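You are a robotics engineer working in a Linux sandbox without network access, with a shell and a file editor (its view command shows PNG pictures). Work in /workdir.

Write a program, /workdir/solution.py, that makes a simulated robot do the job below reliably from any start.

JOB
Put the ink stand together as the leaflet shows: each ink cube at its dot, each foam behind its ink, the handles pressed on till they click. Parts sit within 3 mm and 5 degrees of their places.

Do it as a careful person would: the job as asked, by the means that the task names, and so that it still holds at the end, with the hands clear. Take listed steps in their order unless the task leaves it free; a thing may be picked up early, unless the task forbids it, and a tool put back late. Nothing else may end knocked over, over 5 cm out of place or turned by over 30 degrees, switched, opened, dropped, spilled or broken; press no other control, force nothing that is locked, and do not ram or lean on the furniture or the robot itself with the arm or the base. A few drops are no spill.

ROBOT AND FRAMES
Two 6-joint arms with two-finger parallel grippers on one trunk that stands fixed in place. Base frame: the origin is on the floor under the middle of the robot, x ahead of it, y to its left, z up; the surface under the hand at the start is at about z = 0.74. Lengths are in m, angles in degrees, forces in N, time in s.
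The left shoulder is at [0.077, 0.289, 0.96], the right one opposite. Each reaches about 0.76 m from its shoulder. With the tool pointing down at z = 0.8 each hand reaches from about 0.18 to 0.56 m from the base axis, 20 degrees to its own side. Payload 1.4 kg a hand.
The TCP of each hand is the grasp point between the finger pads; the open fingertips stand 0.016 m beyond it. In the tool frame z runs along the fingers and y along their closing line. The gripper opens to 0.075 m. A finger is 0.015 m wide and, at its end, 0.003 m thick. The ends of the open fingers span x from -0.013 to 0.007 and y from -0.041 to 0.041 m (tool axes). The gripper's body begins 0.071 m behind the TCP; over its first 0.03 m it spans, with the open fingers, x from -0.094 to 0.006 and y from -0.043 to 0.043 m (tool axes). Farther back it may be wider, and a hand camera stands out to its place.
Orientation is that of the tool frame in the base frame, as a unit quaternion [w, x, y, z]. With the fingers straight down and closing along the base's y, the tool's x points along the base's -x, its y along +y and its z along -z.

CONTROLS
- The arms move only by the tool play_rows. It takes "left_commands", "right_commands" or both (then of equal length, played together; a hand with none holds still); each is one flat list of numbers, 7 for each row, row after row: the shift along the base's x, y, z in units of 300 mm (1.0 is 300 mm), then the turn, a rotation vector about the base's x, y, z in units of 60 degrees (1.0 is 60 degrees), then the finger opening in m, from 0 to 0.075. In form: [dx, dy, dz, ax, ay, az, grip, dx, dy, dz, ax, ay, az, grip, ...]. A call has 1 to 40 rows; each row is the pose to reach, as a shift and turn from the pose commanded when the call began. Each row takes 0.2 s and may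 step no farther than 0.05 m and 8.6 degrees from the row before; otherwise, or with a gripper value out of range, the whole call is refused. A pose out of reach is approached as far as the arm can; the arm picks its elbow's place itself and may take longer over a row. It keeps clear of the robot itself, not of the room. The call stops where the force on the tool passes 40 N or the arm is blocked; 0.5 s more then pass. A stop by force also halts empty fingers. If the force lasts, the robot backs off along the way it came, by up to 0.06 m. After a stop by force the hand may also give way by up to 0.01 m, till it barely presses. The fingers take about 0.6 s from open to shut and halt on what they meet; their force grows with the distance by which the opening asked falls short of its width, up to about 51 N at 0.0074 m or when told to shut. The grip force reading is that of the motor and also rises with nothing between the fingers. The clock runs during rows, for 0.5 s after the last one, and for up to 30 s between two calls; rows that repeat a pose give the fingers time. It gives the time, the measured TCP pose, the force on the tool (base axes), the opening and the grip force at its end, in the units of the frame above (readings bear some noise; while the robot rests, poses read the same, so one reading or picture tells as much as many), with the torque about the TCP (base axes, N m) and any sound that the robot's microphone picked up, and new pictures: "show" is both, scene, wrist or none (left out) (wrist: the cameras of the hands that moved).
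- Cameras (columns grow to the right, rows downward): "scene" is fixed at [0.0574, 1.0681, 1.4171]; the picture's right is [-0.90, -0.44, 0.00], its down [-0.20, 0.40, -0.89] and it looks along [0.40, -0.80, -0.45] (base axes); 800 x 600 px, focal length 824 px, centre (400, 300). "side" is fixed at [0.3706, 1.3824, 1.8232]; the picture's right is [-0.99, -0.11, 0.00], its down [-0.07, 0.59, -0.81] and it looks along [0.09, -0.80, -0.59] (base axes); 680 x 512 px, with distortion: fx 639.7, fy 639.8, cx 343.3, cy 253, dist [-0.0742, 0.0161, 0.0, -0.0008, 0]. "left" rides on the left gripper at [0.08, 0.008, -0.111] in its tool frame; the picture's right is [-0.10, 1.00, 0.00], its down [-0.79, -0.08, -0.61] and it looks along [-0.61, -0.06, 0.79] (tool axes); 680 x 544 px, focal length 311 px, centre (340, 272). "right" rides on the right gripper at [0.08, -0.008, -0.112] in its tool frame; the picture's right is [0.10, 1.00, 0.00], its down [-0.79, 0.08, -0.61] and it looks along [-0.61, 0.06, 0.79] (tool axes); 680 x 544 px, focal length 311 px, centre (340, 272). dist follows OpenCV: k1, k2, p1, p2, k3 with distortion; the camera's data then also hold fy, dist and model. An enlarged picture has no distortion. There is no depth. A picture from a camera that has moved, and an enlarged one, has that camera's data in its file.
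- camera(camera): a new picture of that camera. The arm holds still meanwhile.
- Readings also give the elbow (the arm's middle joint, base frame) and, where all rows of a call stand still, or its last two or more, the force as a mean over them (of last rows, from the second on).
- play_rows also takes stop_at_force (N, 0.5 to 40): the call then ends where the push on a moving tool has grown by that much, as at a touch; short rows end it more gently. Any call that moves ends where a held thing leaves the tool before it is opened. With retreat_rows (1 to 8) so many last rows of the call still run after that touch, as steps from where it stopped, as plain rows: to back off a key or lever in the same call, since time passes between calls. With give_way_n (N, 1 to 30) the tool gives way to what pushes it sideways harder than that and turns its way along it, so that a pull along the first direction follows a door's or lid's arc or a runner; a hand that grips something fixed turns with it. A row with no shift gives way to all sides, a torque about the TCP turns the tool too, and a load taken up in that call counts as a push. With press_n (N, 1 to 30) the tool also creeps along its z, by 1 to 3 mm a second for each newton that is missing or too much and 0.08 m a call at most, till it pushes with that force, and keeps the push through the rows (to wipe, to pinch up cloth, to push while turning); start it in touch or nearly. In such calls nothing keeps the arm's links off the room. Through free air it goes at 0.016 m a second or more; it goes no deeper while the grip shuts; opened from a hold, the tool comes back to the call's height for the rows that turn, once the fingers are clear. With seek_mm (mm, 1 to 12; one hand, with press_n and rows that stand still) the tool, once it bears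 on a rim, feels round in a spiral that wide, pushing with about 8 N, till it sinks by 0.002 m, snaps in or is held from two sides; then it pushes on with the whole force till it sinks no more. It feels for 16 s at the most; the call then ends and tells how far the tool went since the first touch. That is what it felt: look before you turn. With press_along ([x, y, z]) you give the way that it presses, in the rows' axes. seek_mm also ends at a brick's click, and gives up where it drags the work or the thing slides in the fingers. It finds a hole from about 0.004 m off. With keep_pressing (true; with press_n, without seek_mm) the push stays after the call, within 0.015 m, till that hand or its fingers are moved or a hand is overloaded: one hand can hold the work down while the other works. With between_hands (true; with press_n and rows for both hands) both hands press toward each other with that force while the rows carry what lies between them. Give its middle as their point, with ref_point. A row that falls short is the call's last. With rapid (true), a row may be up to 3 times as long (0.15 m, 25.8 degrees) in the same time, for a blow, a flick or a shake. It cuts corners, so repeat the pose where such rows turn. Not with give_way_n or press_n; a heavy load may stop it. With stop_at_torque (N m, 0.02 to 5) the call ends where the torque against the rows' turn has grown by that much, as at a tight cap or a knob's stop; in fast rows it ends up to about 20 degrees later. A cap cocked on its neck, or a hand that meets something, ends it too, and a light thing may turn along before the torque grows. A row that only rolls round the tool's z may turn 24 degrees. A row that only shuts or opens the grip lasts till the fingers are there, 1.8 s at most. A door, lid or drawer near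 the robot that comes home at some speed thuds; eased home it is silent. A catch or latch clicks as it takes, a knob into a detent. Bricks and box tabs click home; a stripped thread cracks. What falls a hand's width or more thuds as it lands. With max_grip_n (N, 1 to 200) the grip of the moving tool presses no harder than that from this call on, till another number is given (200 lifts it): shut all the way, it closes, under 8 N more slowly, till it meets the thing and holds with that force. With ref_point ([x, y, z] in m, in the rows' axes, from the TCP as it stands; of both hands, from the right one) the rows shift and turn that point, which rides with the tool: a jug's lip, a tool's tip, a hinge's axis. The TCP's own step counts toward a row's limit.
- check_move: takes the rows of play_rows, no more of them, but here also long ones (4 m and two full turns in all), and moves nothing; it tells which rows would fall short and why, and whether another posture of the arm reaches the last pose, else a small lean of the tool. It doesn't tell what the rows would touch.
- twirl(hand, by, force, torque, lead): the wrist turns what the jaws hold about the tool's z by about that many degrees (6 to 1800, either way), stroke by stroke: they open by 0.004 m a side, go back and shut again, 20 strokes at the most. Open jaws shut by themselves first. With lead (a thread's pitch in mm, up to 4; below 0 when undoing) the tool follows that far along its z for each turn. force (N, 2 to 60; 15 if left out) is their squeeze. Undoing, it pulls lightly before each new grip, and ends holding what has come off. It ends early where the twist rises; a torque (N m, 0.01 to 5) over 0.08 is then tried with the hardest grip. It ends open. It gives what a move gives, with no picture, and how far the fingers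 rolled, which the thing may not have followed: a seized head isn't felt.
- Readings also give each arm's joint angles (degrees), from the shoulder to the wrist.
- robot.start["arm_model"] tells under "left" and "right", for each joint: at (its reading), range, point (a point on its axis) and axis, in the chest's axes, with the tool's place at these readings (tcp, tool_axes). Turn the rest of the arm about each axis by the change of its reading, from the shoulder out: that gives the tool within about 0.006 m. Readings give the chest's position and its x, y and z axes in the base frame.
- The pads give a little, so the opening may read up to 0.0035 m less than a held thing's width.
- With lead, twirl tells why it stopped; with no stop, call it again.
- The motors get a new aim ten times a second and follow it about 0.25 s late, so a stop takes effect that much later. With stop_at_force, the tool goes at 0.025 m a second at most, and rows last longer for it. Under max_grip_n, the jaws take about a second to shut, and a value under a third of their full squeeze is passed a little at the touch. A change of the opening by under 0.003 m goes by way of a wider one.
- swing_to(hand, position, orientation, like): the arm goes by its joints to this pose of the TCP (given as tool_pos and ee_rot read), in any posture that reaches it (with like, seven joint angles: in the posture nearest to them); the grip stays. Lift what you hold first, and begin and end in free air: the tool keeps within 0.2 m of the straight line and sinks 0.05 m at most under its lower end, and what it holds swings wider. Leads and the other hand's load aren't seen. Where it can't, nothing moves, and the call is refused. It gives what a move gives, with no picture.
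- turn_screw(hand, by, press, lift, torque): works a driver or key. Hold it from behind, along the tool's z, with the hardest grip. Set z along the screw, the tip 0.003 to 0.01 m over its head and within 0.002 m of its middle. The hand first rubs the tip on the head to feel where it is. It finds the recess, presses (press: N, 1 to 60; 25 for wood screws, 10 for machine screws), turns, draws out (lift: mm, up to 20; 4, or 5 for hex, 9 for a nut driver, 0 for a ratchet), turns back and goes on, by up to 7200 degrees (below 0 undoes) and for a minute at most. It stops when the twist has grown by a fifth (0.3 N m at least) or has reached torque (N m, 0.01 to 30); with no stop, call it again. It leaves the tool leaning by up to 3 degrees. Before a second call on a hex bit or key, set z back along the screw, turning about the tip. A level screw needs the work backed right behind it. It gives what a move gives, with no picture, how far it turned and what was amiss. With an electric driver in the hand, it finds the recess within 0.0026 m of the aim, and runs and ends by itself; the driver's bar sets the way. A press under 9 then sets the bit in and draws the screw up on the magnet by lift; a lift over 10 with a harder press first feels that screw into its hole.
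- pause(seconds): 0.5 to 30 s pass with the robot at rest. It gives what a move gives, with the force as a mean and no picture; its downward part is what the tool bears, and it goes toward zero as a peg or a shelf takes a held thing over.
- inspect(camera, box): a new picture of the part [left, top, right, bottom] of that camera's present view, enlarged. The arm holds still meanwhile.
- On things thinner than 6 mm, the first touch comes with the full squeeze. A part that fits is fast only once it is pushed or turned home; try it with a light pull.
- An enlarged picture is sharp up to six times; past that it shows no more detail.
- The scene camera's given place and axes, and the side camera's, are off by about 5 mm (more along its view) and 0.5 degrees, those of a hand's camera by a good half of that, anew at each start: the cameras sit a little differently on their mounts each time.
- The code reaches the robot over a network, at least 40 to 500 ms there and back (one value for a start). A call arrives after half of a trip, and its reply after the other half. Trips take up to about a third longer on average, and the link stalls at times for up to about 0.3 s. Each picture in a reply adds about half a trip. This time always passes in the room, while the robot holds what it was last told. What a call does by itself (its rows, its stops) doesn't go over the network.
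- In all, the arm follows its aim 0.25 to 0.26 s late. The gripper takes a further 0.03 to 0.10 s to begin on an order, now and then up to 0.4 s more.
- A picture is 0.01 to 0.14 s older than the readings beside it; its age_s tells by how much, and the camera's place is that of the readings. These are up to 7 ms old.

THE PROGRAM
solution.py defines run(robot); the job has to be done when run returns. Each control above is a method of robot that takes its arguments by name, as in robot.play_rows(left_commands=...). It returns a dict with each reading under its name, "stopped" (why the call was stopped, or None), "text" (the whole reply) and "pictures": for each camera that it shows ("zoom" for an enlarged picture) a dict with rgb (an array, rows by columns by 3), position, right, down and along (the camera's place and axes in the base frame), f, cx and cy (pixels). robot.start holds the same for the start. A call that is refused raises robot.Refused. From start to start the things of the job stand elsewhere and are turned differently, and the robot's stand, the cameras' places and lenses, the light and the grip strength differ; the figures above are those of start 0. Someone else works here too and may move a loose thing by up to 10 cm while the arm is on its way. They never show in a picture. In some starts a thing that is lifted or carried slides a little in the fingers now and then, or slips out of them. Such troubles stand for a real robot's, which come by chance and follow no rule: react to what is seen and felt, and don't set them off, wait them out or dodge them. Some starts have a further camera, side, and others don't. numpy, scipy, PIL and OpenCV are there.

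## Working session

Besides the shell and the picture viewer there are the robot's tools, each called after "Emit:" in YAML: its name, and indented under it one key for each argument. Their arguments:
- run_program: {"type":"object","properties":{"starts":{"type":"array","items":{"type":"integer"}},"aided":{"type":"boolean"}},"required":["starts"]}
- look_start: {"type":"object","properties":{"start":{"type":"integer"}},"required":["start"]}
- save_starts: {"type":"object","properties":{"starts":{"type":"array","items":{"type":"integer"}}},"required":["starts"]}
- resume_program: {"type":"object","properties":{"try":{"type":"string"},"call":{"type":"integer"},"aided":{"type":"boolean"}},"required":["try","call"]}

Start 0 reads:
time_s: 0.0
left_tool_pos: [0.3145, 0.1125, 0.9949]
left_ee_rot: [0.002, 0.002, 1.0, 0.001]
left_wrist_force: [-0.9, -0.7, 0.8]
left_wrist_torque: [-0.01, 0.0, 0.01]
left_opening: 0.075
left_finger_force: 0.0
left_joint angles: [32.2, 17.9, 0.0, 80.4, 81.6, 90.2, 32.1]
left_elbow: [0.145, 0.246, 1.211]
right_tool_pos: [0.3084, -0.1234, 0.9703]
right_ee_rot: [-0.004, -0.002, 1.0, 0.0]
right_wrist_force: [0.3, -0.1, -0.3]
right_wrist_torque: [-0.01, 0.01, -0.02]
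right_opening: 0.075
right_finger_force: 0.0
right_joint angles: [31.0, 15.6, 0.0, 89.0, 75.7, 89.8, 30.9]
right_elbow: [0.1382, -0.2528, 1.2138]
chest position: [0.0, -0.0001, 0.9599]
chest axes: [[1.0, 0.0, 0.0], [0.0, 1.0, 0.0], [0.0, 0.0, 1.0]]
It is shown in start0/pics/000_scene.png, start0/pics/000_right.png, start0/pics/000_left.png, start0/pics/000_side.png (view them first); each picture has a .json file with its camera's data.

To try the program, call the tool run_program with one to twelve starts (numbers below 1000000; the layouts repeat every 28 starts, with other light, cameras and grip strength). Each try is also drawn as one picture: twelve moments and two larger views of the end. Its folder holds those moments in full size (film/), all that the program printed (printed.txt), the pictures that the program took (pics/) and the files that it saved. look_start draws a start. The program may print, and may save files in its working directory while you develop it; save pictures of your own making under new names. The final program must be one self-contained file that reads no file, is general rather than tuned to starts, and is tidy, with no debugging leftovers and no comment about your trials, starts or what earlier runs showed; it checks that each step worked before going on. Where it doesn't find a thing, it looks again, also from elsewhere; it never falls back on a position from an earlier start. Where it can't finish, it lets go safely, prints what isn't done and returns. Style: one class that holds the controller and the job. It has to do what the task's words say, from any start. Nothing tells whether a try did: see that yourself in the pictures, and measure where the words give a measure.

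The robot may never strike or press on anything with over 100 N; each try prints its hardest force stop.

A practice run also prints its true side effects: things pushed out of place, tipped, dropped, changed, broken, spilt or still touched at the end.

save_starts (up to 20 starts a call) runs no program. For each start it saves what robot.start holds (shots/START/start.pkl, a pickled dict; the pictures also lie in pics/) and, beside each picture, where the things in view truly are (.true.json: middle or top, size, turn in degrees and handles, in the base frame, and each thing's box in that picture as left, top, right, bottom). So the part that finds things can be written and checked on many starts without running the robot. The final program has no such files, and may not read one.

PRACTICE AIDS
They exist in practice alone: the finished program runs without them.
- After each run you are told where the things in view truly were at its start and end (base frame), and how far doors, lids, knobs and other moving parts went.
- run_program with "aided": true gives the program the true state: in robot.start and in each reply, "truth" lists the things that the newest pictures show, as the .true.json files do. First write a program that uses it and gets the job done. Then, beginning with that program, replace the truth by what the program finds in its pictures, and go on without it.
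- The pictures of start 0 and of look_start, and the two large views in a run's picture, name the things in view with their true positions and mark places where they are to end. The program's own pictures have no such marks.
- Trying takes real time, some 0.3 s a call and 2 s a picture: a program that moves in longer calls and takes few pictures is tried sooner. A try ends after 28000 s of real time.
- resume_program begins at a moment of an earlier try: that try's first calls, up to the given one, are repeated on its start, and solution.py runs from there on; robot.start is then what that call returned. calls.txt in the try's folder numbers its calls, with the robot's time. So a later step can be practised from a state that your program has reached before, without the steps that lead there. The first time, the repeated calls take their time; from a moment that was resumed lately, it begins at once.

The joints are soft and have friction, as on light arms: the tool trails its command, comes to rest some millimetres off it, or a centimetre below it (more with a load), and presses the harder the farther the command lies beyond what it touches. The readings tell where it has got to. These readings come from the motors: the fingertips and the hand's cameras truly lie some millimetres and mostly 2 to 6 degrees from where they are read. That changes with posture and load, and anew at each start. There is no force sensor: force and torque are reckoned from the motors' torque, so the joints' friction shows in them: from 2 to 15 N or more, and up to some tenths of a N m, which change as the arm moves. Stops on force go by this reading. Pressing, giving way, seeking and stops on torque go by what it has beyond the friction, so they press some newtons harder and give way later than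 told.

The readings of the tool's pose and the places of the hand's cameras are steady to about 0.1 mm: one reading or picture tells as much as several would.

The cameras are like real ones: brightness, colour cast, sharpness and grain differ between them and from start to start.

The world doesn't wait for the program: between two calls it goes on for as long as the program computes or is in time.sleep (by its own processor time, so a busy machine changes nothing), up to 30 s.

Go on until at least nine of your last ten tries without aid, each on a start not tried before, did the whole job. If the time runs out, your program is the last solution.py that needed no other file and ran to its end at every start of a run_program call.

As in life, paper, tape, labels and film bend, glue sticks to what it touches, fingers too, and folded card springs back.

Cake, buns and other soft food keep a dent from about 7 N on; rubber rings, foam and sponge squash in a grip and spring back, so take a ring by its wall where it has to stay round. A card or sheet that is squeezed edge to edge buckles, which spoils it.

```bash
cd /workdir; ls -laR . | head -50; for f in start0/pics/*.json; do echo $f; cat $f; echo; done; nproc; free -g; python3 -V
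```

```text
.:
total 16
drwxr-xr-x  4 agent agent 4096 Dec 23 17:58 .
drwxr-xr-x 22 root  root  4096 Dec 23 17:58 ..
drwxr-xr-x  2 agent agent 4096 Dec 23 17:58 pics
drwxr-xr-x  3 agent agent 4096 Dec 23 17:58 start0

./pics:
total 8
drwxr-xr-x 2 agent agent 4096 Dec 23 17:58 .
drwxr-xr-x 4 agent agent 4096 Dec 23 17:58 ..

./start0:
total 12
drwxr-xr-x 3 agent agent 4096 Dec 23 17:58 .
drwxr-xr-x 4 agent agent 4096 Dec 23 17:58 ..
drwxr-xr-x 2 agent agent 4096 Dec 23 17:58 pics

./start0/pics:
total 1984
drwxr-xr-x 2 agent agent   4096 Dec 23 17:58 .
drwxr-xr-x 3 agent agent   4096 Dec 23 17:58 ..
-rw-r--r-- 1 agent agent    198 Jan  1  1970 000_left.json
-rw-r--r-- 1 agent agent 467588 Jan  1  1970 000_left.png
-rw-r--r-- 1 agent agent    199 Jan  1  1970 000_right.json
-rw-r--r-- 1 agent agent 445888 Jan  1  1970 000_right.png
-rw-r--r-- 1 agent agent    198 Jan  1  1970 000_scene.json
-rw-r--r-- 1 agent agent 608413 Jan  1  1970 000_scene.png
-rw-r--r-- 1 agent agent    275 Jan  1  1970 000_side.json
-rw-r--r-- 1 agent agent 477660 Jan  1  1970 000_side.png
start0/pics/000_left.json
{"position": [0.2329, 0.1203, 1.1053], "right": [0.1015, 0.9949, 0.0027], "down": [0.7846, -0.0816, 0.6146], "along": [0.6117, -0.0603, -0.7888], "f": 311.2, "cx": 340.0, "cy": 272.0, "age_s": 0.02}
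start0/pics/000_right.json
{"position": [0.2302, -0.1317, 1.0814], "right": [-0.0991, 0.9951, 0.0019], "down": [0.7914, 0.0777, 0.6064], "along": [0.6033, 0.0615, -0.7952], "f": 311.2, "cx": 340.0, "cy": 272.0, "age_s": 0.029}
start0/pics/000_scene.json
{"position": [0.0574, 1.0681, 1.4171], "right": [-0.8966, -0.4429, 0.0], "down": [-0.1981, 0.401, -0.8944], "along": [0.3962, -0.8019, -0.4473], "f": 824.2, "cx": 400.0, "cy": 300.0, "age_s": 0.035}
start0/pics/000_side.json
{"position": [0.3706, 1.3824, 1.8232], "right": [-0.9936, -0.1129, 0.0], "down": [-0.0669, 0.5889, -0.8054], "along": [0.0909, -0.8003, -0.5927], "f": 639.7, "cx": 343.3, "cy": 253.0, "fy": 639.8, "dist": [-0.0742, 0.0161, 0.0, -0.0008, 0], "model": "radial", "age_s": 0.041}
2
               total        used        free      shared  buff/cache   available
Mem:               3           0           3           0           0           3
Swap:              0           0           0
Python 3.13.15
```

View /workdir/start0/pics/000_scene.png

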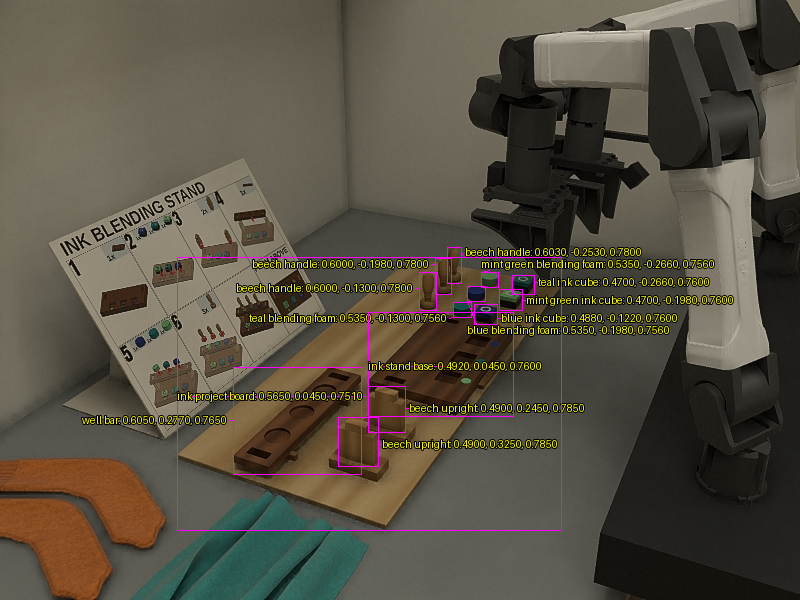

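View /workdir/start0/pics/000_right.png

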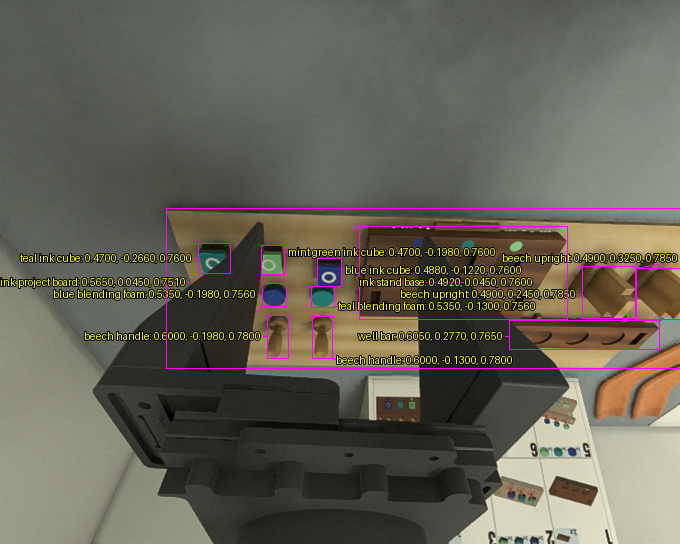

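View /workdir/start0/pics/000_left.png

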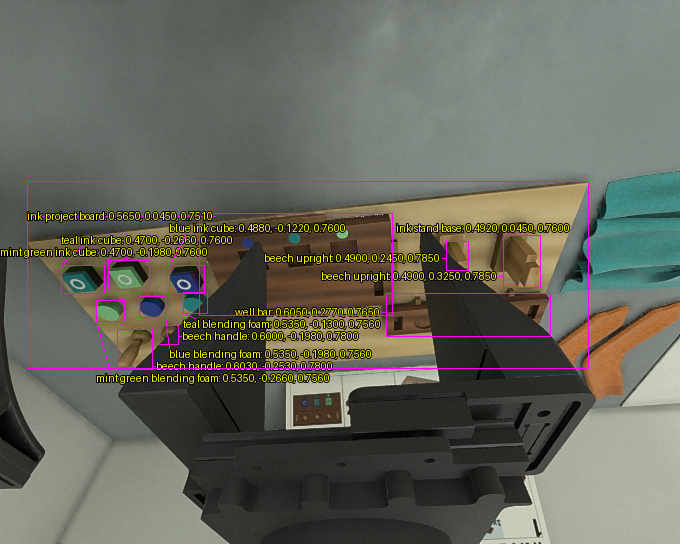

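View /workdir/start0/pics/000_side.png

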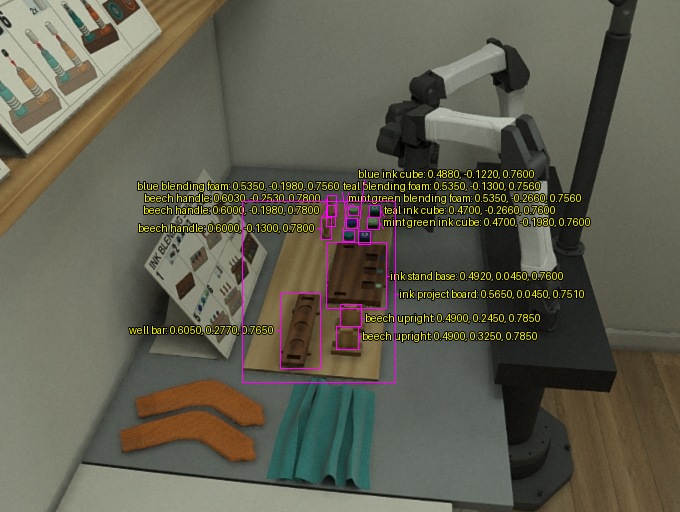

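Emit:
save_starts:
  starts: [0,1,2,3,4,5,6,7,8,9,10,11,12,13]

```text
shots/0: start.pkl, pics/000_scene.true.json, pics/000_right.true.json, pics/000_left.true.json, pics/000_side.true.json
shots/1: start.pkl, pics/000_scene.true.json, pics/000_right.true.json, pics/000_left.true.json, pics/000_side.true.json
shots/2: start.pkl, pics/000_scene.true.json, pics/000_right.true.json, pics/000_left.true.json, pics/000_side.true.json
shots/3: start.pkl, pics/000_scene.true.json, pics/000_right.true.json, pics/000_left.true.json, pics/000_side.true.json
shots/4: start.pkl, pics/000_scene.true.json, pics/000_right.true.json, pics/000_left.true.json, pics/000_side.true.json
shots/5: start.pkl, pics/000_scene.true.json, pics/000_right.true.json, pics/000_left.true.json, pics/000_side.true.json
shots/6: start.pkl, pics/000_scene.true.json, pics/000_right.true.json, pics/000_left.true.json, pics/000_side.true.json
shots/7: start.pkl, pics/000_scene.true.json, pics/000_right.true.json, pics/000_left.true.json, pics/000_side.true.json
shots/8: start.pkl, pics/000_scene.true.json, pics/000_right.true.json, pics/000_left.true.json, pics/000_side.true.json
shots/9: start.pkl, pics/000_scene.true.json, pics/000_right.true.json, pics/000_left.true.json, pics/000_side.true.json
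shots/10: start.pkl, pics/000_scene.true.json, pics/000_right.true.json, pics/000_left.true.json, pics/000_side.true.json
shots/11: start.pkl, pics/000_scene.true.json, pics/000_right.true.json, pics/000_left.true.json, pics/000_side.true.json
shots/12: start.pkl, pics/000_scene.true.json, pics/000_right.true.json, pics/000_left.true.json, pics/000_side.true.json
shots/13: start.pkl, pics/000_scene.true.json, pics/000_right.true.json, pics/000_left.true.json, pics/000_side.true.json
```

```bash
cd /workdir; ls -R shots/0; cat shots/0/pics/000_scene.true.json; python3 -c "
import pickle
s=pickle.load(open('shots/0/start.pkl','rb'))
for k,v in s.items():
    if k=='pictures':
        for c,p in v.items(): print(c,{a:(b.shape if a=='rgb' else b) for a,b in p.items()})
    else: print(k,':',v)
"
```

```text
shots/0:
pics
start.pkl

shots/0/pics:
000_left.json
000_left.png
000_left.true.json
000_right.json
000_right.png
000_right.true.json
000_scene.json
000_scene.png
000_scene.true.json
000_side.json
000_side.png
000_side.true.json
{"time_s": 0.0, "things": [{"name": "beech upright", "centre": [0.49, 0.245, 0.785], "size": [0.012, 0.05, 0.069], "yaw": -90.0, "tilt": 0, "foot_top_z": [0.751, 0.82], "box": [368, 386, 405, 432]}, {"name": "beech upright", "centre": [0.49, 0.325, 0.785], "size": [0.012, 0.05, 0.069], "yaw": -90.0, "tilt": 0, "foot_top_z": [0.751, 0.82], "box": [338, 417, 378, 466]}, {"name": "well bar", "centre": [0.605, 0.277, 0.765], "size": [0.24, 0.054, 0.012], "yaw": -90.0, "tilt": 0, "foot_top_z": [0.759, 0.771], "box": [233, 367, 361, 474]}, {"name": "mint green ink cube", "centre": [0.47, -0.198, 0.76], "size": [0.032, 0.032, 0.022], "yaw": -90.0, "tilt": 0, "foot_top_z": [0.749, 0.771], "box": [499, 289, 522, 310]}, {"name": "mint green blending foam",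 "centre": [0.535, -0.266, 0.756], "size": [0.032, 0.032, 0.015], "yaw": -90.0, "tilt": 0, "foot_top_z": [0.749, 0.764], "box": [481, 272, 498, 287]}, {"name": "teal ink cube", "centre": [0.47, -0.266, 0.76], "size": [0.032, 0.032, 0.022], "yaw": -90.0, "tilt": 0, "foot_top_z": [0.749, 0.771], "box": [512, 275, 534, 294]}, {"name": "teal blending foam", "centre": [0.535, -0.13, 0.756], "size": [0.032, 0.032, 0.015], "yaw": -90.0, "tilt": 0, "foot_top_z": [0.749, 0.764], "box": [453, 302, 471, 317]}, {"name": "blue ink cube", "centre": [0.488, -0.122, 0.76], "size": [0.032, 0.032, 0.022], "yaw": -89.0, "tilt": 0, "foot_top_z": [0.749, 0.771], "box": [474, 304, 497, 324]}, {"name": "blue blending foam", "centre": [0.535, -0.198, 0.756], "size": [0.032, 0.032, 0.015], "yaw": -90.0, "tilt": 0, "foot_top_z": [0.749, 0.764], "box": [467, 286, 485, 301]}, {"name": "beech handle", "centre": [0.6, -0.13, 0.78], "size": [0.03, 0.03, 0.063], "yaw": -90.0, "tilt": 0, "foot_top_z": [0.749, 0.812], "box": [419, 272, 436, 310]}, {"name": "beech handle", "centre": [0.6, -0.198, 0.78], "size": [0.03, 0.03, 0.063], "yaw": -90.0, "tilt": 0, "foot_top_z": [0.749, 0.812], "box": [435, 258, 451, 294]}, {"name": "beech handle", "centre": [0.603, -0.253, 0.78], "size": [0.03, 0.03, 0.063], "yaw": 138.0, "tilt": 0, "foot_top_z": [0.749, 0.812], "box": [447, 247, 461, 283]}, {"name": "ink stand base", "centre": [0.492, 0.045, 0.76], "size": [0.24, 0.14, 0.022], "yaw": -90.0, "tilt": 0, "foot_top_z": [0.749, 0.771], "box": [368, 312, 513, 416]}, {"name": "ink project board", "centre": [0.565, 0.045, 0.751], "size": [0.72, 0.31, 0.023], "yaw": -90.0, "tilt": 0, "foot_top_z": [0.74, 0.763], "box": [177, 257, 561, 530]}]}stopped : None
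text : time_s: 0.0
left_tool_pos: [0.3145, 0.1125, 0.9949]
left_ee_rot: [0.002, 0.002, 1.0, 0.001]
left_wrist_force: [-0.9, -0.7, 0.8]
left_wrist_torque: [-0.01, 0.0, 0.01]
left_opening: 0.075
left_finger_force: 0.0
left_joint angles: [32.2, 17.9, 0.0, 80.4, 81.6, 90.2, 32.1]
left_elbow: [0.145, 0.246, 1.211]
right_tool_pos: [0.3084, -0.1234, 0.9703]
right_ee_rot: [-0.004, -0.002, 1.0, 0.0]
right_wrist_force: [0.3, -0.1, -0.3]
right_wrist_torque: [-0.01, 0.01, -0.02]
right_opening: 0.075
right_finger_force: 0.0
right_joint angles: [31.0, 15.6, 0.0, 89.0, 75.7, 89.8, 30.9]
right_elbow: [0.1382, -0.2528, 1.2138]
chest position: [0.0, -0.0001, 0.9599]
chest axes: [[1.0, 0.0, 0.0], [0.0, 1.0, 0.0], [0.0, 0.0, 1.0]]
time_s : 0.0
left_tool_pos : [0.3145, 0.1125, 0.9949]
left_ee_rot : [0.002, 0.002, 1.0, 0.001]
left_wrist_force : [-0.9, -0.7, 0.8]
left_wrist_torque : [-0.01, 0.0, 0.01]
left_opening : 0.075
left_finger_force : 0.0
left_joint angles : [32.2, 17.9, 0.0, 80.4, 81.6, 90.2, 32.1]
left_elbow : [0.145, 0.246, 1.211]
right_tool_pos : [0.3084, -0.1234, 0.9703]
right_ee_rot : [-0.004, -0.002, 1.0, 0.0]
right_wrist_force : [0.3, -0.1, -0.3]
right_wrist_torque : [-0.01, 0.01, -0.02]
right_opening : 0.075
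right_finger_force : 0.0
right_joint angles : [31.0, 15.6, 0.0, 89.0, 75.7, 89.8, 30.9]
right_elbow : [0.1382, -0.2528, 1.2138]
chest position : [0.0, -0.0001, 0.9599]
chest axes : [[1.0, 0.0, 0.0], [0.0, 1.0, 0.0], [0.0, 0.0, 1.0]]
scene {'position': array([0.0574, 1.0681, 1.4171]), 'right': array([-0.8966, -0.4429,  0.    ]), 'down': array([-0.1981,  0.401 , -0.8944]), 'along': array([ 0.3962, -0.8019, -0.4473]), 'f': 824.2, 'cx': 400.0, 'cy': 300.0, 'age_s': 0.035, 'rgb': (600, 800, 3)}
right {'position': array([ 0.2302, -0.1317,  1.0814]), 'right': array([-0.0991,  0.9951,  0.0019]), 'down': array([0.7914, 0.0777, 0.6064]), 'along': array([ 0.6033,  0.0615, -0.7952]), 'f': 311.2, 'cx': 340.0, 'cy': 272.0, 'age_s': 0.029, 'rgb': (544, 680, 3)}
left {'position': array([0.2329, 0.1203, 1.1053]), 'right': array([0.1015, 0.9949, 0.0027]), 'down': array([ 0.7846, -0.0816,  0.6146]), 'along': array([ 0.6117, -0.0603, -0.7888]), 'f': 311.2, 'cx': 340.0, 'cy': 272.0, 'age_s': 0.02, 'rgb': (544, 680, 3)}
side {'position': array([0.3706, 1.3824, 1.8232]), 'right': array([-0.9936, -0.1129,  0.    ]), 'down': array([-0.0669,  0.5889, -0.8054]), 'along': array([ 0.0909, -0.8003, -0.5927]), 'f': 639.7, 'cx': 343.3, 'cy': 253.0, 'fy': 639.8, 'dist': array([-0.0742,  0.0161,  0.    , -0.0008,  0.    ]), 'model': 'radial', 'age_s': 0.041, 'rgb': (512, 680, 3)}
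arm_model : {'left': {'at': [32.24, 17.88, 0.0, 80.38, 81.6, 90.2, 32.08], 'range': [[-148.0, 173.0], [-88.0, 118.0], [0.0, 0.0], [2.0, 175.0], [-88.0, 88.0], [2.0, 178.0], [-118.0, 118.0]], 'point': [[0.06, 0.3, -0.0409], [0.0769, 0.2893, 0.0], [0.0769, 0.2893, 0.0], [0.1455, 0.2461, 0.2512], [0.3578, 0.1121, 0.2754], [0.3914, 0.091, 0.2015], [0.3581, 0.1121, 0.1661]], 'axis': [[0.0, 0.0, -1.0], [0.5334, 0.8458, 0.0], [0.0, 0.0, 0.0], [0.5334, 0.8458, 0.0], [0.5334, 0.8458, 0.0], [0.8458, -0.5334, 0.0024], [-0.0039, -0.0016, 1.0]], 'slides': [False, False, False, False, False, False, False], 'tcp': [0.3146, 0.1125, 0.035], 'tool_axes': [[-1.0, 0.0028, -0.0039], [0.0028, 1.0, 0.0016], [0.0039, 0.0016, -1.0]]}, 'right': {'at': [31.01, 15.6, 0.0, 89.04, 75.7, 89.77, 30.86], 'range': [[-148.0, 173.0], [-88.0, 118.0], [0.0, 0.0], [2.0, 175.0], [-88.0, 88.0], [2.0, 178.0], [-118.0, 118.0]], 'point': [[0.06, -0.3, -0.0409], [0.0771, -0.2897, 0.0], [0.0771, -0.2897, 0.0], [0.138, -0.2531, 0.2543], [0.3541, -0.1232, 0.2504], [0.3876, -0.1031, 0.1762], [0.3535, -0.1234, 0.1411]], 'axis': [[0.0, 0.0, 1.0], [-0.5152, 0.8571, 0.0], [0.0, 0.0, 0.0], [-0.5152, 0.8571, 0.0], [-0.5152, 0.8571, 0.0], [-0.8571, -0.5152, 0.0058], [-0.007, 0.0004, -1.0]], 'slides': [False, False, False, False, False, False, False], 'tcp': [0.3086, -0.1235, 0.0104], 'tool_axes': [[-1.0, -0.0027, 0.007], [-0.0027, 1.0, 0.0004], [-0.007, 0.0004, -1.0]]}}
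```

Emit:
save_starts:
  starts: [14,15,16,17,18,19,20,21,22,23,24,25,26,27]

```text
shots/14: start.pkl, pics/000_scene.true.json, pics/000_right.true.json, pics/000_left.true.json, pics/000_side.true.json
shots/15: start.pkl, pics/000_scene.true.json, pics/000_right.true.json, pics/000_left.true.json, pics/000_side.true.json
shots/16: start.pkl, pics/000_scene.true.json, pics/000_right.true.json, pics/000_left.true.json, pics/000_side.true.json
shots/17: start.pkl, pics/000_scene.true.json, pics/000_right.true.json, pics/000_left.true.json, pics/000_side.true.json
shots/18: start.pkl, pics/000_scene.true.json, pics/000_right.true.json, pics/000_left.true.json, pics/000_side.true.json
shots/19: start.pkl, pics/000_scene.true.json, pics/000_right.true.json, pics/000_left.true.json, pics/000_side.true.json
shots/20: start.pkl, pics/000_scene.true.json, pics/000_right.true.json, pics/000_left.true.json, pics/000_side.true.json
shots/21: start.pkl, pics/000_scene.true.json, pics/000_right.true.json, pics/000_left.true.json, pics/000_side.true.json
shots/22: start.pkl, pics/000_scene.true.json, pics/000_right.true.json, pics/000_left.true.json, pics/000_side.true.json
shots/23: start.pkl, pics/000_scene.true.json, pics/000_right.true.json, pics/000_left.true.json, pics/000_side.true.json
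shots/24: start.pkl, pics/000_scene.true.json, pics/000_right.true.json, pics/000_left.true.json, pics/000_side.true.json
shots/25: start.pkl, pics/000_scene.true.json, pics/000_right.true.json, pics/000_left.true.json, pics/000_side.true.json
shots/26: start.pkl, pics/000_scene.true.json, pics/000_right.true.json, pics/000_left.true.json, pics/000_side.true.json
shots/27: start.pkl, pics/000_scene.true.json, pics/000_right.true.json, pics/000_left.true.json, pics/000_side.true.json
```

```bash
cd /workdir; python3 -c "
import json,glob,pickle
for s in range(28):
    T={}
    st=pickle.load(open(f'shots/{s}/start.pkl','rb'))
    print('---',s,list(st['pictures']),st['left_tool_pos'],st['right_tool_pos'],st['pictures']['scene']['position'],st['pictures']['scene']['f'],st['pictures']['left']['f'],st['pictures']['left']['rgb'].shape, st['chest position'])
    for f in glob.glob(f'shots/{s}/pics/*.true.json'):
        for t in json.load(open(f))['things']:
            T[(t['name'],tuple(t['centre']))]=t
    print('; '.join(f\"{k[0].replace('blending ','').replace('beech ','').replace('ink ','')} {k[1][0]:.3f},{k[1][1]:.3f} {t['yaw']:.0f}\" for k,t in sorted(T.items())), [t['foot_top_z'] for k,t in T.items() if 'board' in k[0]])
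"
```

```text
--- 0 ['scene', 'right', 'left', 'side'] [0.3145, 0.1125, 0.9949] [0.3084, -0.1234, 0.9703] [0.0574 1.0681 1.4171] 824.2 311.2 (544, 680, 3) [0.0, -0.0001, 0.9599]
handle 0.600,-0.198 -90; handle 0.600,-0.130 -90; handle 0.603,-0.253 138; upright 0.490,0.245 -90; upright 0.490,0.325 -90; blue foam 0.535,-0.198 -90; blue cube 0.488,-0.122 -89; project board 0.565,0.045 -90; stand base 0.492,0.045 -90; mint green foam 0.535,-0.266 -90; mint green cube 0.470,-0.198 -90; teal foam 0.535,-0.130 -90; teal cube 0.470,-0.266 -90; well bar 0.605,0.277 -90 [[0.74, 0.763]]
--- 1 ['scene', 'right', 'left', 'side'] [0.3053, 0.1356, 0.9708] [0.3008, -0.1482, 0.9708] [0.0553 0.756  1.0988] 803.4 311.2 (544, 680, 3) [0.0002, 0.0001, 0.9601]
handle 0.589,-0.183 -127; handle 0.600,-0.266 -90; handle 0.600,-0.130 -90; upright 0.490,0.245 -90; upright 0.490,0.325 -90; blue foam 0.535,-0.198 -90; blue cube 0.470,-0.130 -90; project board 0.565,0.045 -90; stand base 0.492,0.045 -90; mint green foam 0.535,-0.266 -90; mint green cube 0.470,-0.198 -90; teal foam 0.535,-0.130 -90; teal cube 0.476,-0.257 -17; well bar 0.605,0.277 -90 [[0.74, 0.763]]
--- 2 ['scene', 'right', 'left', 'side'] [0.2568, 0.0895, 1.0028] [0.3107, -0.1223, 0.9985] [0.0401 1.1042 1.2514] 824.2 311.2 (544, 680, 3) [0.0002, 0.0001, 0.9599]
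handle 0.592,-0.251 -1; handle 0.600,-0.198 -90; handle 0.611,-0.145 79; upright 0.490,0.245 -90; upright 0.490,0.325 -90; blue foam 0.535,-0.198 -90; blue cube 0.470,-0.130 -90; project board 0.565,0.045 -90; stand base 0.492,0.045 -90; mint green foam 0.535,-0.266 -90; mint green cube 0.470,-0.198 -90; teal foam 0.535,-0.130 -90; teal cube 0.470,-0.266 -90; well bar 0.605,0.277 -90 [[0.74, 0.763]]
--- 3 ['scene', 'right', 'left', 'side'] [0.2653, 0.0643, 0.9699] [0.295, -0.1567, 0.971] [0.0494 0.7066 1.221 ] 824.2 311.2 (544, 680, 3) [0.0002, -0.0, 0.96]
handle 0.590,-0.116 134; handle 0.600,-0.266 -90; handle 0.600,-0.198 -90; upright 0.490,0.245 -90; upright 0.490,0.325 -90; blue foam 0.535,-0.198 -90; blue cube 0.470,-0.130 -90; project board 0.565,0.045 -90; stand base 0.492,0.045 -90; mint green foam 0.535,-0.266 -90; mint green cube 0.470,-0.198 -90; teal foam 0.535,-0.130 -90; teal cube 0.483,-0.267 167; well bar 0.605,0.277 -90 [[0.74, 0.763]]
--- 4 ['scene', 'right', 'left', 'side'] [0.2637, 0.0682, 0.9707] [0.3356, -0.2082, 0.9703] [0.0951 0.7144 1.2469] 820.6 311.2 (544, 680, 3) [-0.0001, 0.0001, 0.9599]
handle 0.593,-0.209 -36; handle 0.600,-0.266 -90; handle 0.600,-0.130 -90; upright 0.490,0.245 -90; upright 0.490,0.325 -90; blue foam 0.535,-0.198 -90; blue cube 0.470,-0.130 -90; project board 0.565,0.045 -90; stand base 0.492,0.045 -90; mint green foam 0.535,-0.266 -90; mint green cube 0.482,-0.193 -118; teal foam 0.553,-0.148 5; teal cube 0.470,-0.266 -90; well bar 0.605,0.277 -90 [[0.74, 0.763]]
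--- 5 ['scene', 'right', 'left', 'side'] [0.2993, 0.147, 0.9709] [0.3076, -0.13, 1.0103] [0.1429 1.1396 1.4005] 824.2 311.2 (544, 680, 3) [0.0001, 0.0002, 0.96]
handle 0.600,-0.216 -90; handle 0.600,-0.148 -90; handle 0.600,-0.080 -90; upright 0.490,0.295 -90; upright 0.490,0.375 -90; blue foam 0.535,-0.148 -90; blue cube 0.470,-0.080 -90; project board 0.565,0.095 -90; stand base 0.492,0.095 -90; mint green foam 0.535,-0.216 -90; mint green cube 0.483,-0.161 -72; teal foam 0.535,-0.080 -90; teal cube 0.470,-0.216 -90; well bar 0.605,0.327 -90 [[0.74, 0.763]]
--- 6 ['scene', 'right', 'left', 'side'] [0.2652, 0.0653, 0.971] [0.2996, -0.1474, 1.0275] [0.274  0.8268 1.1685] 773.3 311.2 (544, 680, 3) [0.0, -0.0, 0.96]
handle 0.600,-0.266 -90; handle 0.600,-0.181 -27; handle 0.600,-0.130 -90; upright 0.490,0.245 -90; upright 0.490,0.325 -90; blue foam 0.535,-0.198 -90; blue cube 0.470,-0.130 -90; project board 0.565,0.045 -90; stand base 0.492,0.045 -90; mint green foam 0.550,-0.273 -163; mint green cube 0.470,-0.198 -90; teal foam 0.535,-0.130 -90; teal cube 0.470,-0.266 -90; well bar 0.605,0.277 -90 [[0.74, 0.763]]
--- 7 ['scene', 'right', 'left', 'side'] [0.3105, 0.1214, 1.004] [0.3058, -0.1298, 0.9704] [0.3518 0.8213 1.2311] 736.3 311.2 (544, 680, 3) [0.0002, 0.0, 0.96]
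handle 0.600,-0.266 -90; handle 0.600,-0.198 -90; handle 0.600,-0.130 -90; upright 0.490,0.245 -90; upright 0.490,0.325 -90; blue foam 0.535,-0.198 -90; blue cube 0.470,-0.130 -90; project board 0.565,0.045 -90; stand base 0.492,0.045 -90; mint green foam 0.535,-0.266 -90; mint green cube 0.483,-0.190 -62; teal foam 0.535,-0.130 -90; teal cube 0.470,-0.266 -90; well bar 0.605,0.277 -90 [[0.74, 0.763]]
--- 8 ['scene', 'right', 'left', 'side'] [0.259, 0.0881, 1.0047] [0.233, -0.495, 0.97] [-0.2142  0.9667  1.2283] 824.2 311.2 (544, 680, 3) [-0.0001, -0.0001, 0.9599]
handle 0.591,-0.181 52; handle 0.600,-0.316 -90; handle 0.600,-0.248 -90; upright 0.490,0.195 -90; upright 0.490,0.275 -90; blue foam 0.535,-0.248 -90; blue cube 0.465,-0.164 -2; project board 0.565,-0.005 -90; stand base 0.492,-0.005 -90; mint green foam 0.535,-0.316 -90; mint green cube 0.470,-0.248 -90; teal foam 0.535,-0.180 -90; teal cube 0.451,-0.317 -163; well bar 0.605,0.227 -90 [[0.74, 0.763]]
--- 9 ['scene', 'right', 'left', 'side'] [0.3084, 0.1287, 0.971] [0.2943, -0.1575, 0.9994] [-0.0271  0.6855  1.0885] 824.2 311.2 (544, 680, 3) [-0.0001, 0.0002, 0.96]
handle 0.600,-0.266 -90; handle 0.600,-0.198 -90; handle 0.600,-0.130 -90; upright 0.490,0.245 -90; upright 0.490,0.325 -90; blue foam 0.535,-0.198 -90; blue cube 0.470,-0.130 -90; project board 0.565,0.045 -90; stand base 0.492,0.045 -90; mint green foam 0.535,-0.266 -90; mint green cube 0.470,-0.198 -90; teal foam 0.535,-0.130 -90; teal cube 0.454,-0.283 175; well bar 0.605,0.277 -90 [[0.74, 0.763]]
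--- 10 ['scene', 'right', 'left', 'side'] [0.3132, 0.113, 0.9975] [0.3101, -0.1265, 0.9711] [0.2942 0.904  1.0852] 803.5 311.2 (544, 680, 3) [-0.0, 0.0001, 0.9597]
handle 0.600,-0.216 -90; handle 0.600,-0.148 -90; handle 0.600,-0.080 -90; upright 0.490,0.295 -90; upright 0.490,0.375 -90; blue foam 0.537,-0.130 -173; blue cube 0.470,-0.080 -90; project board 0.565,0.095 -90; stand base 0.492,0.095 -90; mint green foam 0.523,-0.231 -47; mint green cube 0.470,-0.148 -90; teal foam 0.535,-0.080 -90; teal cube 0.470,-0.216 -90; well bar 0.605,0.327 -90 [[0.74, 0.763]]
--- 11 ['scene', 'right', 'left', 'side'] [0.2915, 0.1627, 1.0308] [0.3195, -0.0967, 0.9707] [0.2881 0.8945 1.1412] 787.8 311.2 (544, 680, 3) [0.0001, -0.0002, 0.9597]
handle 0.600,-0.216 -90; handle 0.600,-0.148 -90; handle 0.600,-0.080 -90; upright 0.490,0.295 -90; upright 0.490,0.375 -90; blue foam 0.535,-0.148 -90; blue cube 0.470,-0.080 -90; project board 0.565,0.095 -90; stand base 0.492,0.095 -90; mint green foam 0.541,-0.205 -67; mint green cube 0.470,-0.148 -90; teal foam 0.535,-0.080 -90; teal cube 0.470,-0.216 -90; well bar 0.605,0.327 -90 [[0.74, 0.763]]
--- 12 ['scene', 'right', 'left', 'side'] [0.3174, 0.1085, 0.971] [0.2986, -0.15, 1.0124] [-0.0443  0.671   1.0963] 824.2 311.2 (544, 680, 3) [-0.0, -0.0, 0.96]
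handle 0.600,-0.266 -90; handle 0.600,-0.198 -90; handle 0.611,-0.139 -39; upright 0.490,0.245 -90; upright 0.490,0.325 -90; blue foam 0.535,-0.198 -90; blue cube 0.461,-0.120 75; project board 0.565,0.045 -90; stand base 0.492,0.045 -90; mint green foam 0.535,-0.266 -90; mint green cube 0.470,-0.198 -90; teal foam 0.535,-0.130 -90; teal cube 0.470,-0.266 -90; well bar 0.605,0.277 -90 [[0.74, 0.763]]
--- 13 ['scene', 'right', 'left', 'side'] [0.2636, 0.0674, 0.9713] [0.216, -0.5098, 1.0149] [0.3348 0.7853 1.1769] 811.0 311.2 (544, 680, 3) [0.0001, -0.0002, 0.96]
handle 0.600,-0.366 -90; handle 0.600,-0.298 -90; handle 0.600,-0.230 -90; upright 0.490,0.145 -90; upright 0.490,0.225 -90; blue foam 0.535,-0.298 -90; blue cube 0.470,-0.230 -90; project board 0.565,-0.055 -90; stand base 0.492,-0.055 -90; mint green foam 0.535,-0.366 -90; mint green cube 0.475,-0.311 89; teal foam 0.546,-0.211 -116; teal cube 0.470,-0.366 -90; well bar 0.605,0.177 -90 [[0.74, 0.763]]
--- 14 ['scene', 'right', 'left', 'side'] [0.2648, 0.0651, 0.9711] [0.2366, -0.4939, 1.0185] [0.1043 0.7043 1.302 ] 824.2 311.2 (544, 680, 3) [0.0, -0.0, 0.9602]
handle 0.589,-0.304 -104; handle 0.600,-0.248 -90; handle 0.603,-0.164 127; upright 0.490,0.195 -90; upright 0.490,0.275 -90; blue foam 0.535,-0.248 -90; blue cube 0.470,-0.180 -90; project board 0.565,-0.005 -90; stand base 0.492,-0.005 -90; mint green foam 0.535,-0.316 -90; mint green cube 0.470,-0.248 -90; teal foam 0.519,-0.176 86; teal cube 0.470,-0.316 -90; well bar 0.605,0.227 -90 [[0.74, 0.763]]
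--- 15 ['scene', 'right', 'left', 'side'] [0.253, 0.0997, 1.0122] [0.2958, -0.154, 0.9706] [0.1572 0.795  1.1242] 824.2 311.2 (544, 680, 3) [0.0, 0.0001, 0.96]
handle 0.600,-0.266 -90; handle 0.600,-0.198 -90; handle 0.600,-0.130 -90; upright 0.490,0.245 -90; upright 0.490,0.325 -90; blue foam 0.535,-0.198 -90; blue cube 0.470,-0.130 -90; project board 0.565,0.045 -90; stand base 0.492,0.045 -90; mint green foam 0.533,-0.252 13; mint green cube 0.470,-0.198 -90; teal foam 0.535,-0.130 -90; teal cube 0.470,-0.266 -90; well bar 0.605,0.277 -90 [[0.74, 0.763]]
--- 16 ['scene', 'right', 'left', 'side'] [0.2642, 0.0659, 0.971] [0.2331, -0.4923, 1.0242] [0.1273 0.7724 1.1577] 824.2 311.2 (544, 680, 3) [-0.0001, -0.0, 0.9601]
handle 0.600,-0.316 -90; handle 0.600,-0.248 -90; handle 0.600,-0.180 -90; upright 0.490,0.195 -90; upright 0.490,0.275 -90; blue foam 0.535,-0.248 -90; blue cube 0.470,-0.180 -90; project board 0.565,-0.005 -90; stand base 0.492,-0.005 -90; mint green foam 0.535,-0.316 -90; mint green cube 0.470,-0.248 -90; teal foam 0.535,-0.180 -90; teal cube 0.484,-0.302 75; well bar 0.605,0.227 -90 [[0.74, 0.763]]
--- 17 ['scene', 'right', 'left', 'side'] [0.2473, 0.1154, 1.028] [0.3013, -0.1446, 1.0093] [-0.0595  0.9956  1.4034] 824.2 311.2 (544, 680, 3) [-0.0001, 0.0001, 0.96]
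handle 0.590,-0.130 -60; handle 0.600,-0.266 -90; handle 0.600,-0.198 -90; upright 0.490,0.245 -90; upright 0.490,0.325 -90; blue foam 0.535,-0.198 -90; blue cube 0.470,-0.130 -90; project board 0.565,0.045 -90; stand base 0.492,0.045 -90; mint green foam 0.534,-0.249 -86; mint green cube 0.470,-0.198 -90; teal foam 0.523,-0.120 -138; teal cube 0.470,-0.266 -90; well bar 0.605,0.277 -90 [[0.74, 0.763]]
--- 18 ['scene', 'right', 'left', 'side'] [0.267, 0.0589, 0.9713] [0.2359, -0.4955, 0.9692] [-0.0538  0.9989  1.4016] 824.2 311.2 (544, 680, 3) [-0.0001, 0.0001, 0.96]
handle 0.586,-0.258 -141; handle 0.595,-0.163 -62; handle 0.600,-0.316 -90; upright 0.490,0.195 -90; upright 0.490,0.275 -90; blue foam 0.535,-0.248 -90; blue cube 0.470,-0.180 -90; project board 0.565,-0.005 -90; stand base 0.492,-0.005 -90; mint green foam 0.535,-0.316 -90; mint green cube 0.470,-0.248 -90; teal foam 0.535,-0.180 -90; teal cube 0.470,-0.316 -90; well bar 0.605,0.227 -90 [[0.74, 0.763]]
--- 19 ['scene', 'right', 'left', 'side'] [0.3225, 0.0884, 0.9711] [0.3593, -0.2837, 0.9704] [0.1629 0.7671 1.1452] 824.2 311.2 (544, 680, 3) [-0.0, 0.0001, 0.96]
handle 0.588,-0.192 26; handle 0.600,-0.316 -90; handle 0.600,-0.248 -90; upright 0.490,0.195 -90; upright 0.490,0.275 -90; blue foam 0.535,-0.248 -90; blue cube 0.470,-0.180 -90; project board 0.565,-0.005 -90; stand base 0.492,-0.005 -90; mint green foam 0.535,-0.316 -90; mint green cube 0.470,-0.248 -90; teal foam 0.535,-0.180 -90; teal cube 0.452,-0.307 158; well bar 0.605,0.227 -90 [[0.74, 0.763]]
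--- 20 ['scene', 'right', 'left', 'side'] [0.3106, 0.1199, 0.9708] [0.3043, -0.138, 0.971] [-0.0679  0.666   1.066 ] 824.2 311.2 (544, 680, 3) [-0.0001, 0.0001, 0.9599]
handle 0.600,-0.266 -90; handle 0.600,-0.198 -90; handle 0.600,-0.130 -90; upright 0.490,0.245 -90; upright 0.490,0.325 -90; blue foam 0.533,-0.181 95; blue cube 0.478,-0.130 -99; project board 0.565,0.045 -90; stand base 0.492,0.045 -90; mint green foam 0.535,-0.266 -90; mint green cube 0.470,-0.198 -90; teal foam 0.541,-0.116 36; teal cube 0.477,-0.284 -50; well bar 0.605,0.277 -90 [[0.74, 0.763]]
--- 21 ['scene', 'right', 'left', 'side'] [0.2665, 0.0598, 0.971] [0.233, -0.494, 0.9698] [0.1934 1.0881 1.4036] 824.2 311.2 (544, 680, 3) [0.0001, -0.0, 0.9601]
handle 0.600,-0.316 -90; handle 0.600,-0.248 -90; handle 0.600,-0.180 -90; upright 0.490,0.195 -90; upright 0.490,0.275 -90; blue foam 0.535,-0.248 -90; blue cube 0.465,-0.165 -132; project board 0.565,-0.005 -90; stand base 0.492,-0.005 -90; mint green foam 0.535,-0.316 -90; mint green cube 0.470,-0.248 -90; teal foam 0.535,-0.180 -90; teal cube 0.460,-0.326 -129; well bar 0.605,0.227 -90 [[0.74, 0.763]]
--- 22 ['scene', 'right', 'left', 'side'] [0.3078, 0.1301, 0.9708] [0.3454, -0.1918, 0.9705] [0.3174 0.8515 1.1238] 788.8 311.2 (544, 680, 3) [-0.0, -0.0002, 0.9599]
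handle 0.600,-0.266 -90; handle 0.600,-0.198 -90; handle 0.608,-0.140 -106; upright 0.490,0.245 -90; upright 0.490,0.325 -90; blue foam 0.535,-0.198 -90; blue cube 0.470,-0.130 -90; project board 0.565,0.045 -90; stand base 0.492,0.045 -90; mint green foam 0.535,-0.266 -90; mint green cube 0.482,-0.214 151; teal foam 0.535,-0.130 -90; teal cube 0.470,-0.266 -90; well bar 0.605,0.277 -90 [[0.74, 0.763]]
--- 23 ['scene', 'right', 'left', 'side'] [0.2664, 0.05, 0.9704] [0.3553, -0.2786, 0.9705] [0.1438 0.7554 1.0853] 752.9 311.2 (544, 680, 3) [-0.0, -0.0, 0.9602]
handle 0.600,-0.316 -90; handle 0.600,-0.248 -90; handle 0.601,-0.193 36; upright 0.490,0.195 -90; upright 0.490,0.275 -90; blue foam 0.535,-0.248 -90; blue cube 0.470,-0.180 -90; project board 0.565,-0.005 -90; stand base 0.492,-0.005 -90; mint green foam 0.535,-0.316 -90; mint green cube 0.470,-0.248 -90; teal foam 0.547,-0.198 96; teal cube 0.464,-0.329 -108; well bar 0.605,0.227 -90 [[0.74, 0.763]]
--- 24 ['scene', 'right', 'left', 'side'] [0.2685, 0.0516, 0.971] [0.236, -0.4954, 0.9982] [0.3145 0.8309 1.1151] 818.8 311.2 (544, 680, 3) [-0.0002, 0.0, 0.96]
handle 0.600,-0.316 -90; handle 0.600,-0.248 -90; handle 0.600,-0.180 -90; upright 0.490,0.195 -90; upright 0.490,0.275 -90; blue foam 0.535,-0.248 -90; blue cube 0.470,-0.180 -90; project board 0.565,-0.005 -90; stand base 0.492,-0.005 -90; mint green foam 0.552,-0.327 -84; mint green cube 0.470,-0.248 -90; teal foam 0.550,-0.167 -144; teal cube 0.470,-0.316 -90; well bar 0.605,0.227 -90 [[0.74, 0.763]]
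--- 25 ['scene', 'right', 'left', 'side'] [0.2631, 0.071, 1.002] [0.3399, -0.1994, 0.9705] [0.3022 0.8273 1.0866] 824.2 311.2 (544, 680, 3) [-0.0, 0.0001, 0.96]
handle 0.592,-0.191 83; handle 0.600,-0.316 -90; handle 0.600,-0.248 -90; upright 0.490,0.195 -90; upright 0.490,0.275 -90; blue foam 0.535,-0.248 -90; blue cube 0.470,-0.180 -90; project board 0.565,-0.005 -90; stand base 0.492,-0.005 -90; mint green foam 0.535,-0.316 -90; mint green cube 0.470,-0.248 -90; teal foam 0.535,-0.180 -90; teal cube 0.470,-0.316 -90; well bar 0.605,0.227 -90 [[0.74, 0.763]]
--- 26 ['scene', 'right', 'left', 'side'] [0.2664, 0.0558, 0.9985] [0.2141, -0.5112, 0.9707] [0.0721 0.6999 1.1662] 824.2 311.2 (544, 680, 3) [-0.0, 0.0, 0.9601]
handle 0.600,-0.298 -90; handle 0.600,-0.230 -90; handle 0.620,-0.382 -76; upright 0.490,0.145 -90; upright 0.490,0.225 -90; blue foam 0.535,-0.298 -90; blue cube 0.470,-0.230 -90; project board 0.565,-0.055 -90; stand base 0.492,-0.055 -90; mint green foam 0.524,-0.386 -172; mint green cube 0.457,-0.303 -168; teal foam 0.535,-0.230 -90; teal cube 0.470,-0.366 -90; well bar 0.605,0.177 -90 [[0.74, 0.763]]
--- 27 ['scene', 'right', 'left', 'side'] [0.2611, 0.076, 1.01] [0.2329, -0.4966, 0.9699] [0.142  0.7203 1.3073] 824.2 311.2 (544, 680, 3) [-0.0001, 0.0001, 0.9598]
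handle 0.600,-0.316 -90; handle 0.600,-0.248 -90; handle 0.600,-0.180 -90; upright 0.490,0.195 -90; upright 0.490,0.275 -90; blue foam 0.535,-0.248 -90; blue cube 0.470,-0.180 -90; project board 0.565,-0.005 -90; stand base 0.492,-0.005 -90; mint green foam 0.535,-0.316 -90; mint green cube 0.470,-0.248 -90; teal foam 0.526,-0.198 -28; teal cube 0.470,-0.316 -90; well bar 0.605,0.227 -90 [[0.74, 0.763]]
```

```bash
cd /workdir; python3 -c "
from PIL import Image
ims=[Image.open(f'shots/{s}/pics/000_scene.png').resize((533,400)) for s in range(12)]
W=Image.new('RGB',(533*3,400*4))
for i,m in enumerate(ims): W.paste(m,(533*(i%3),400*(i//3)))
W.save('pics/m1.png')
"
```

```text
(no output)
```

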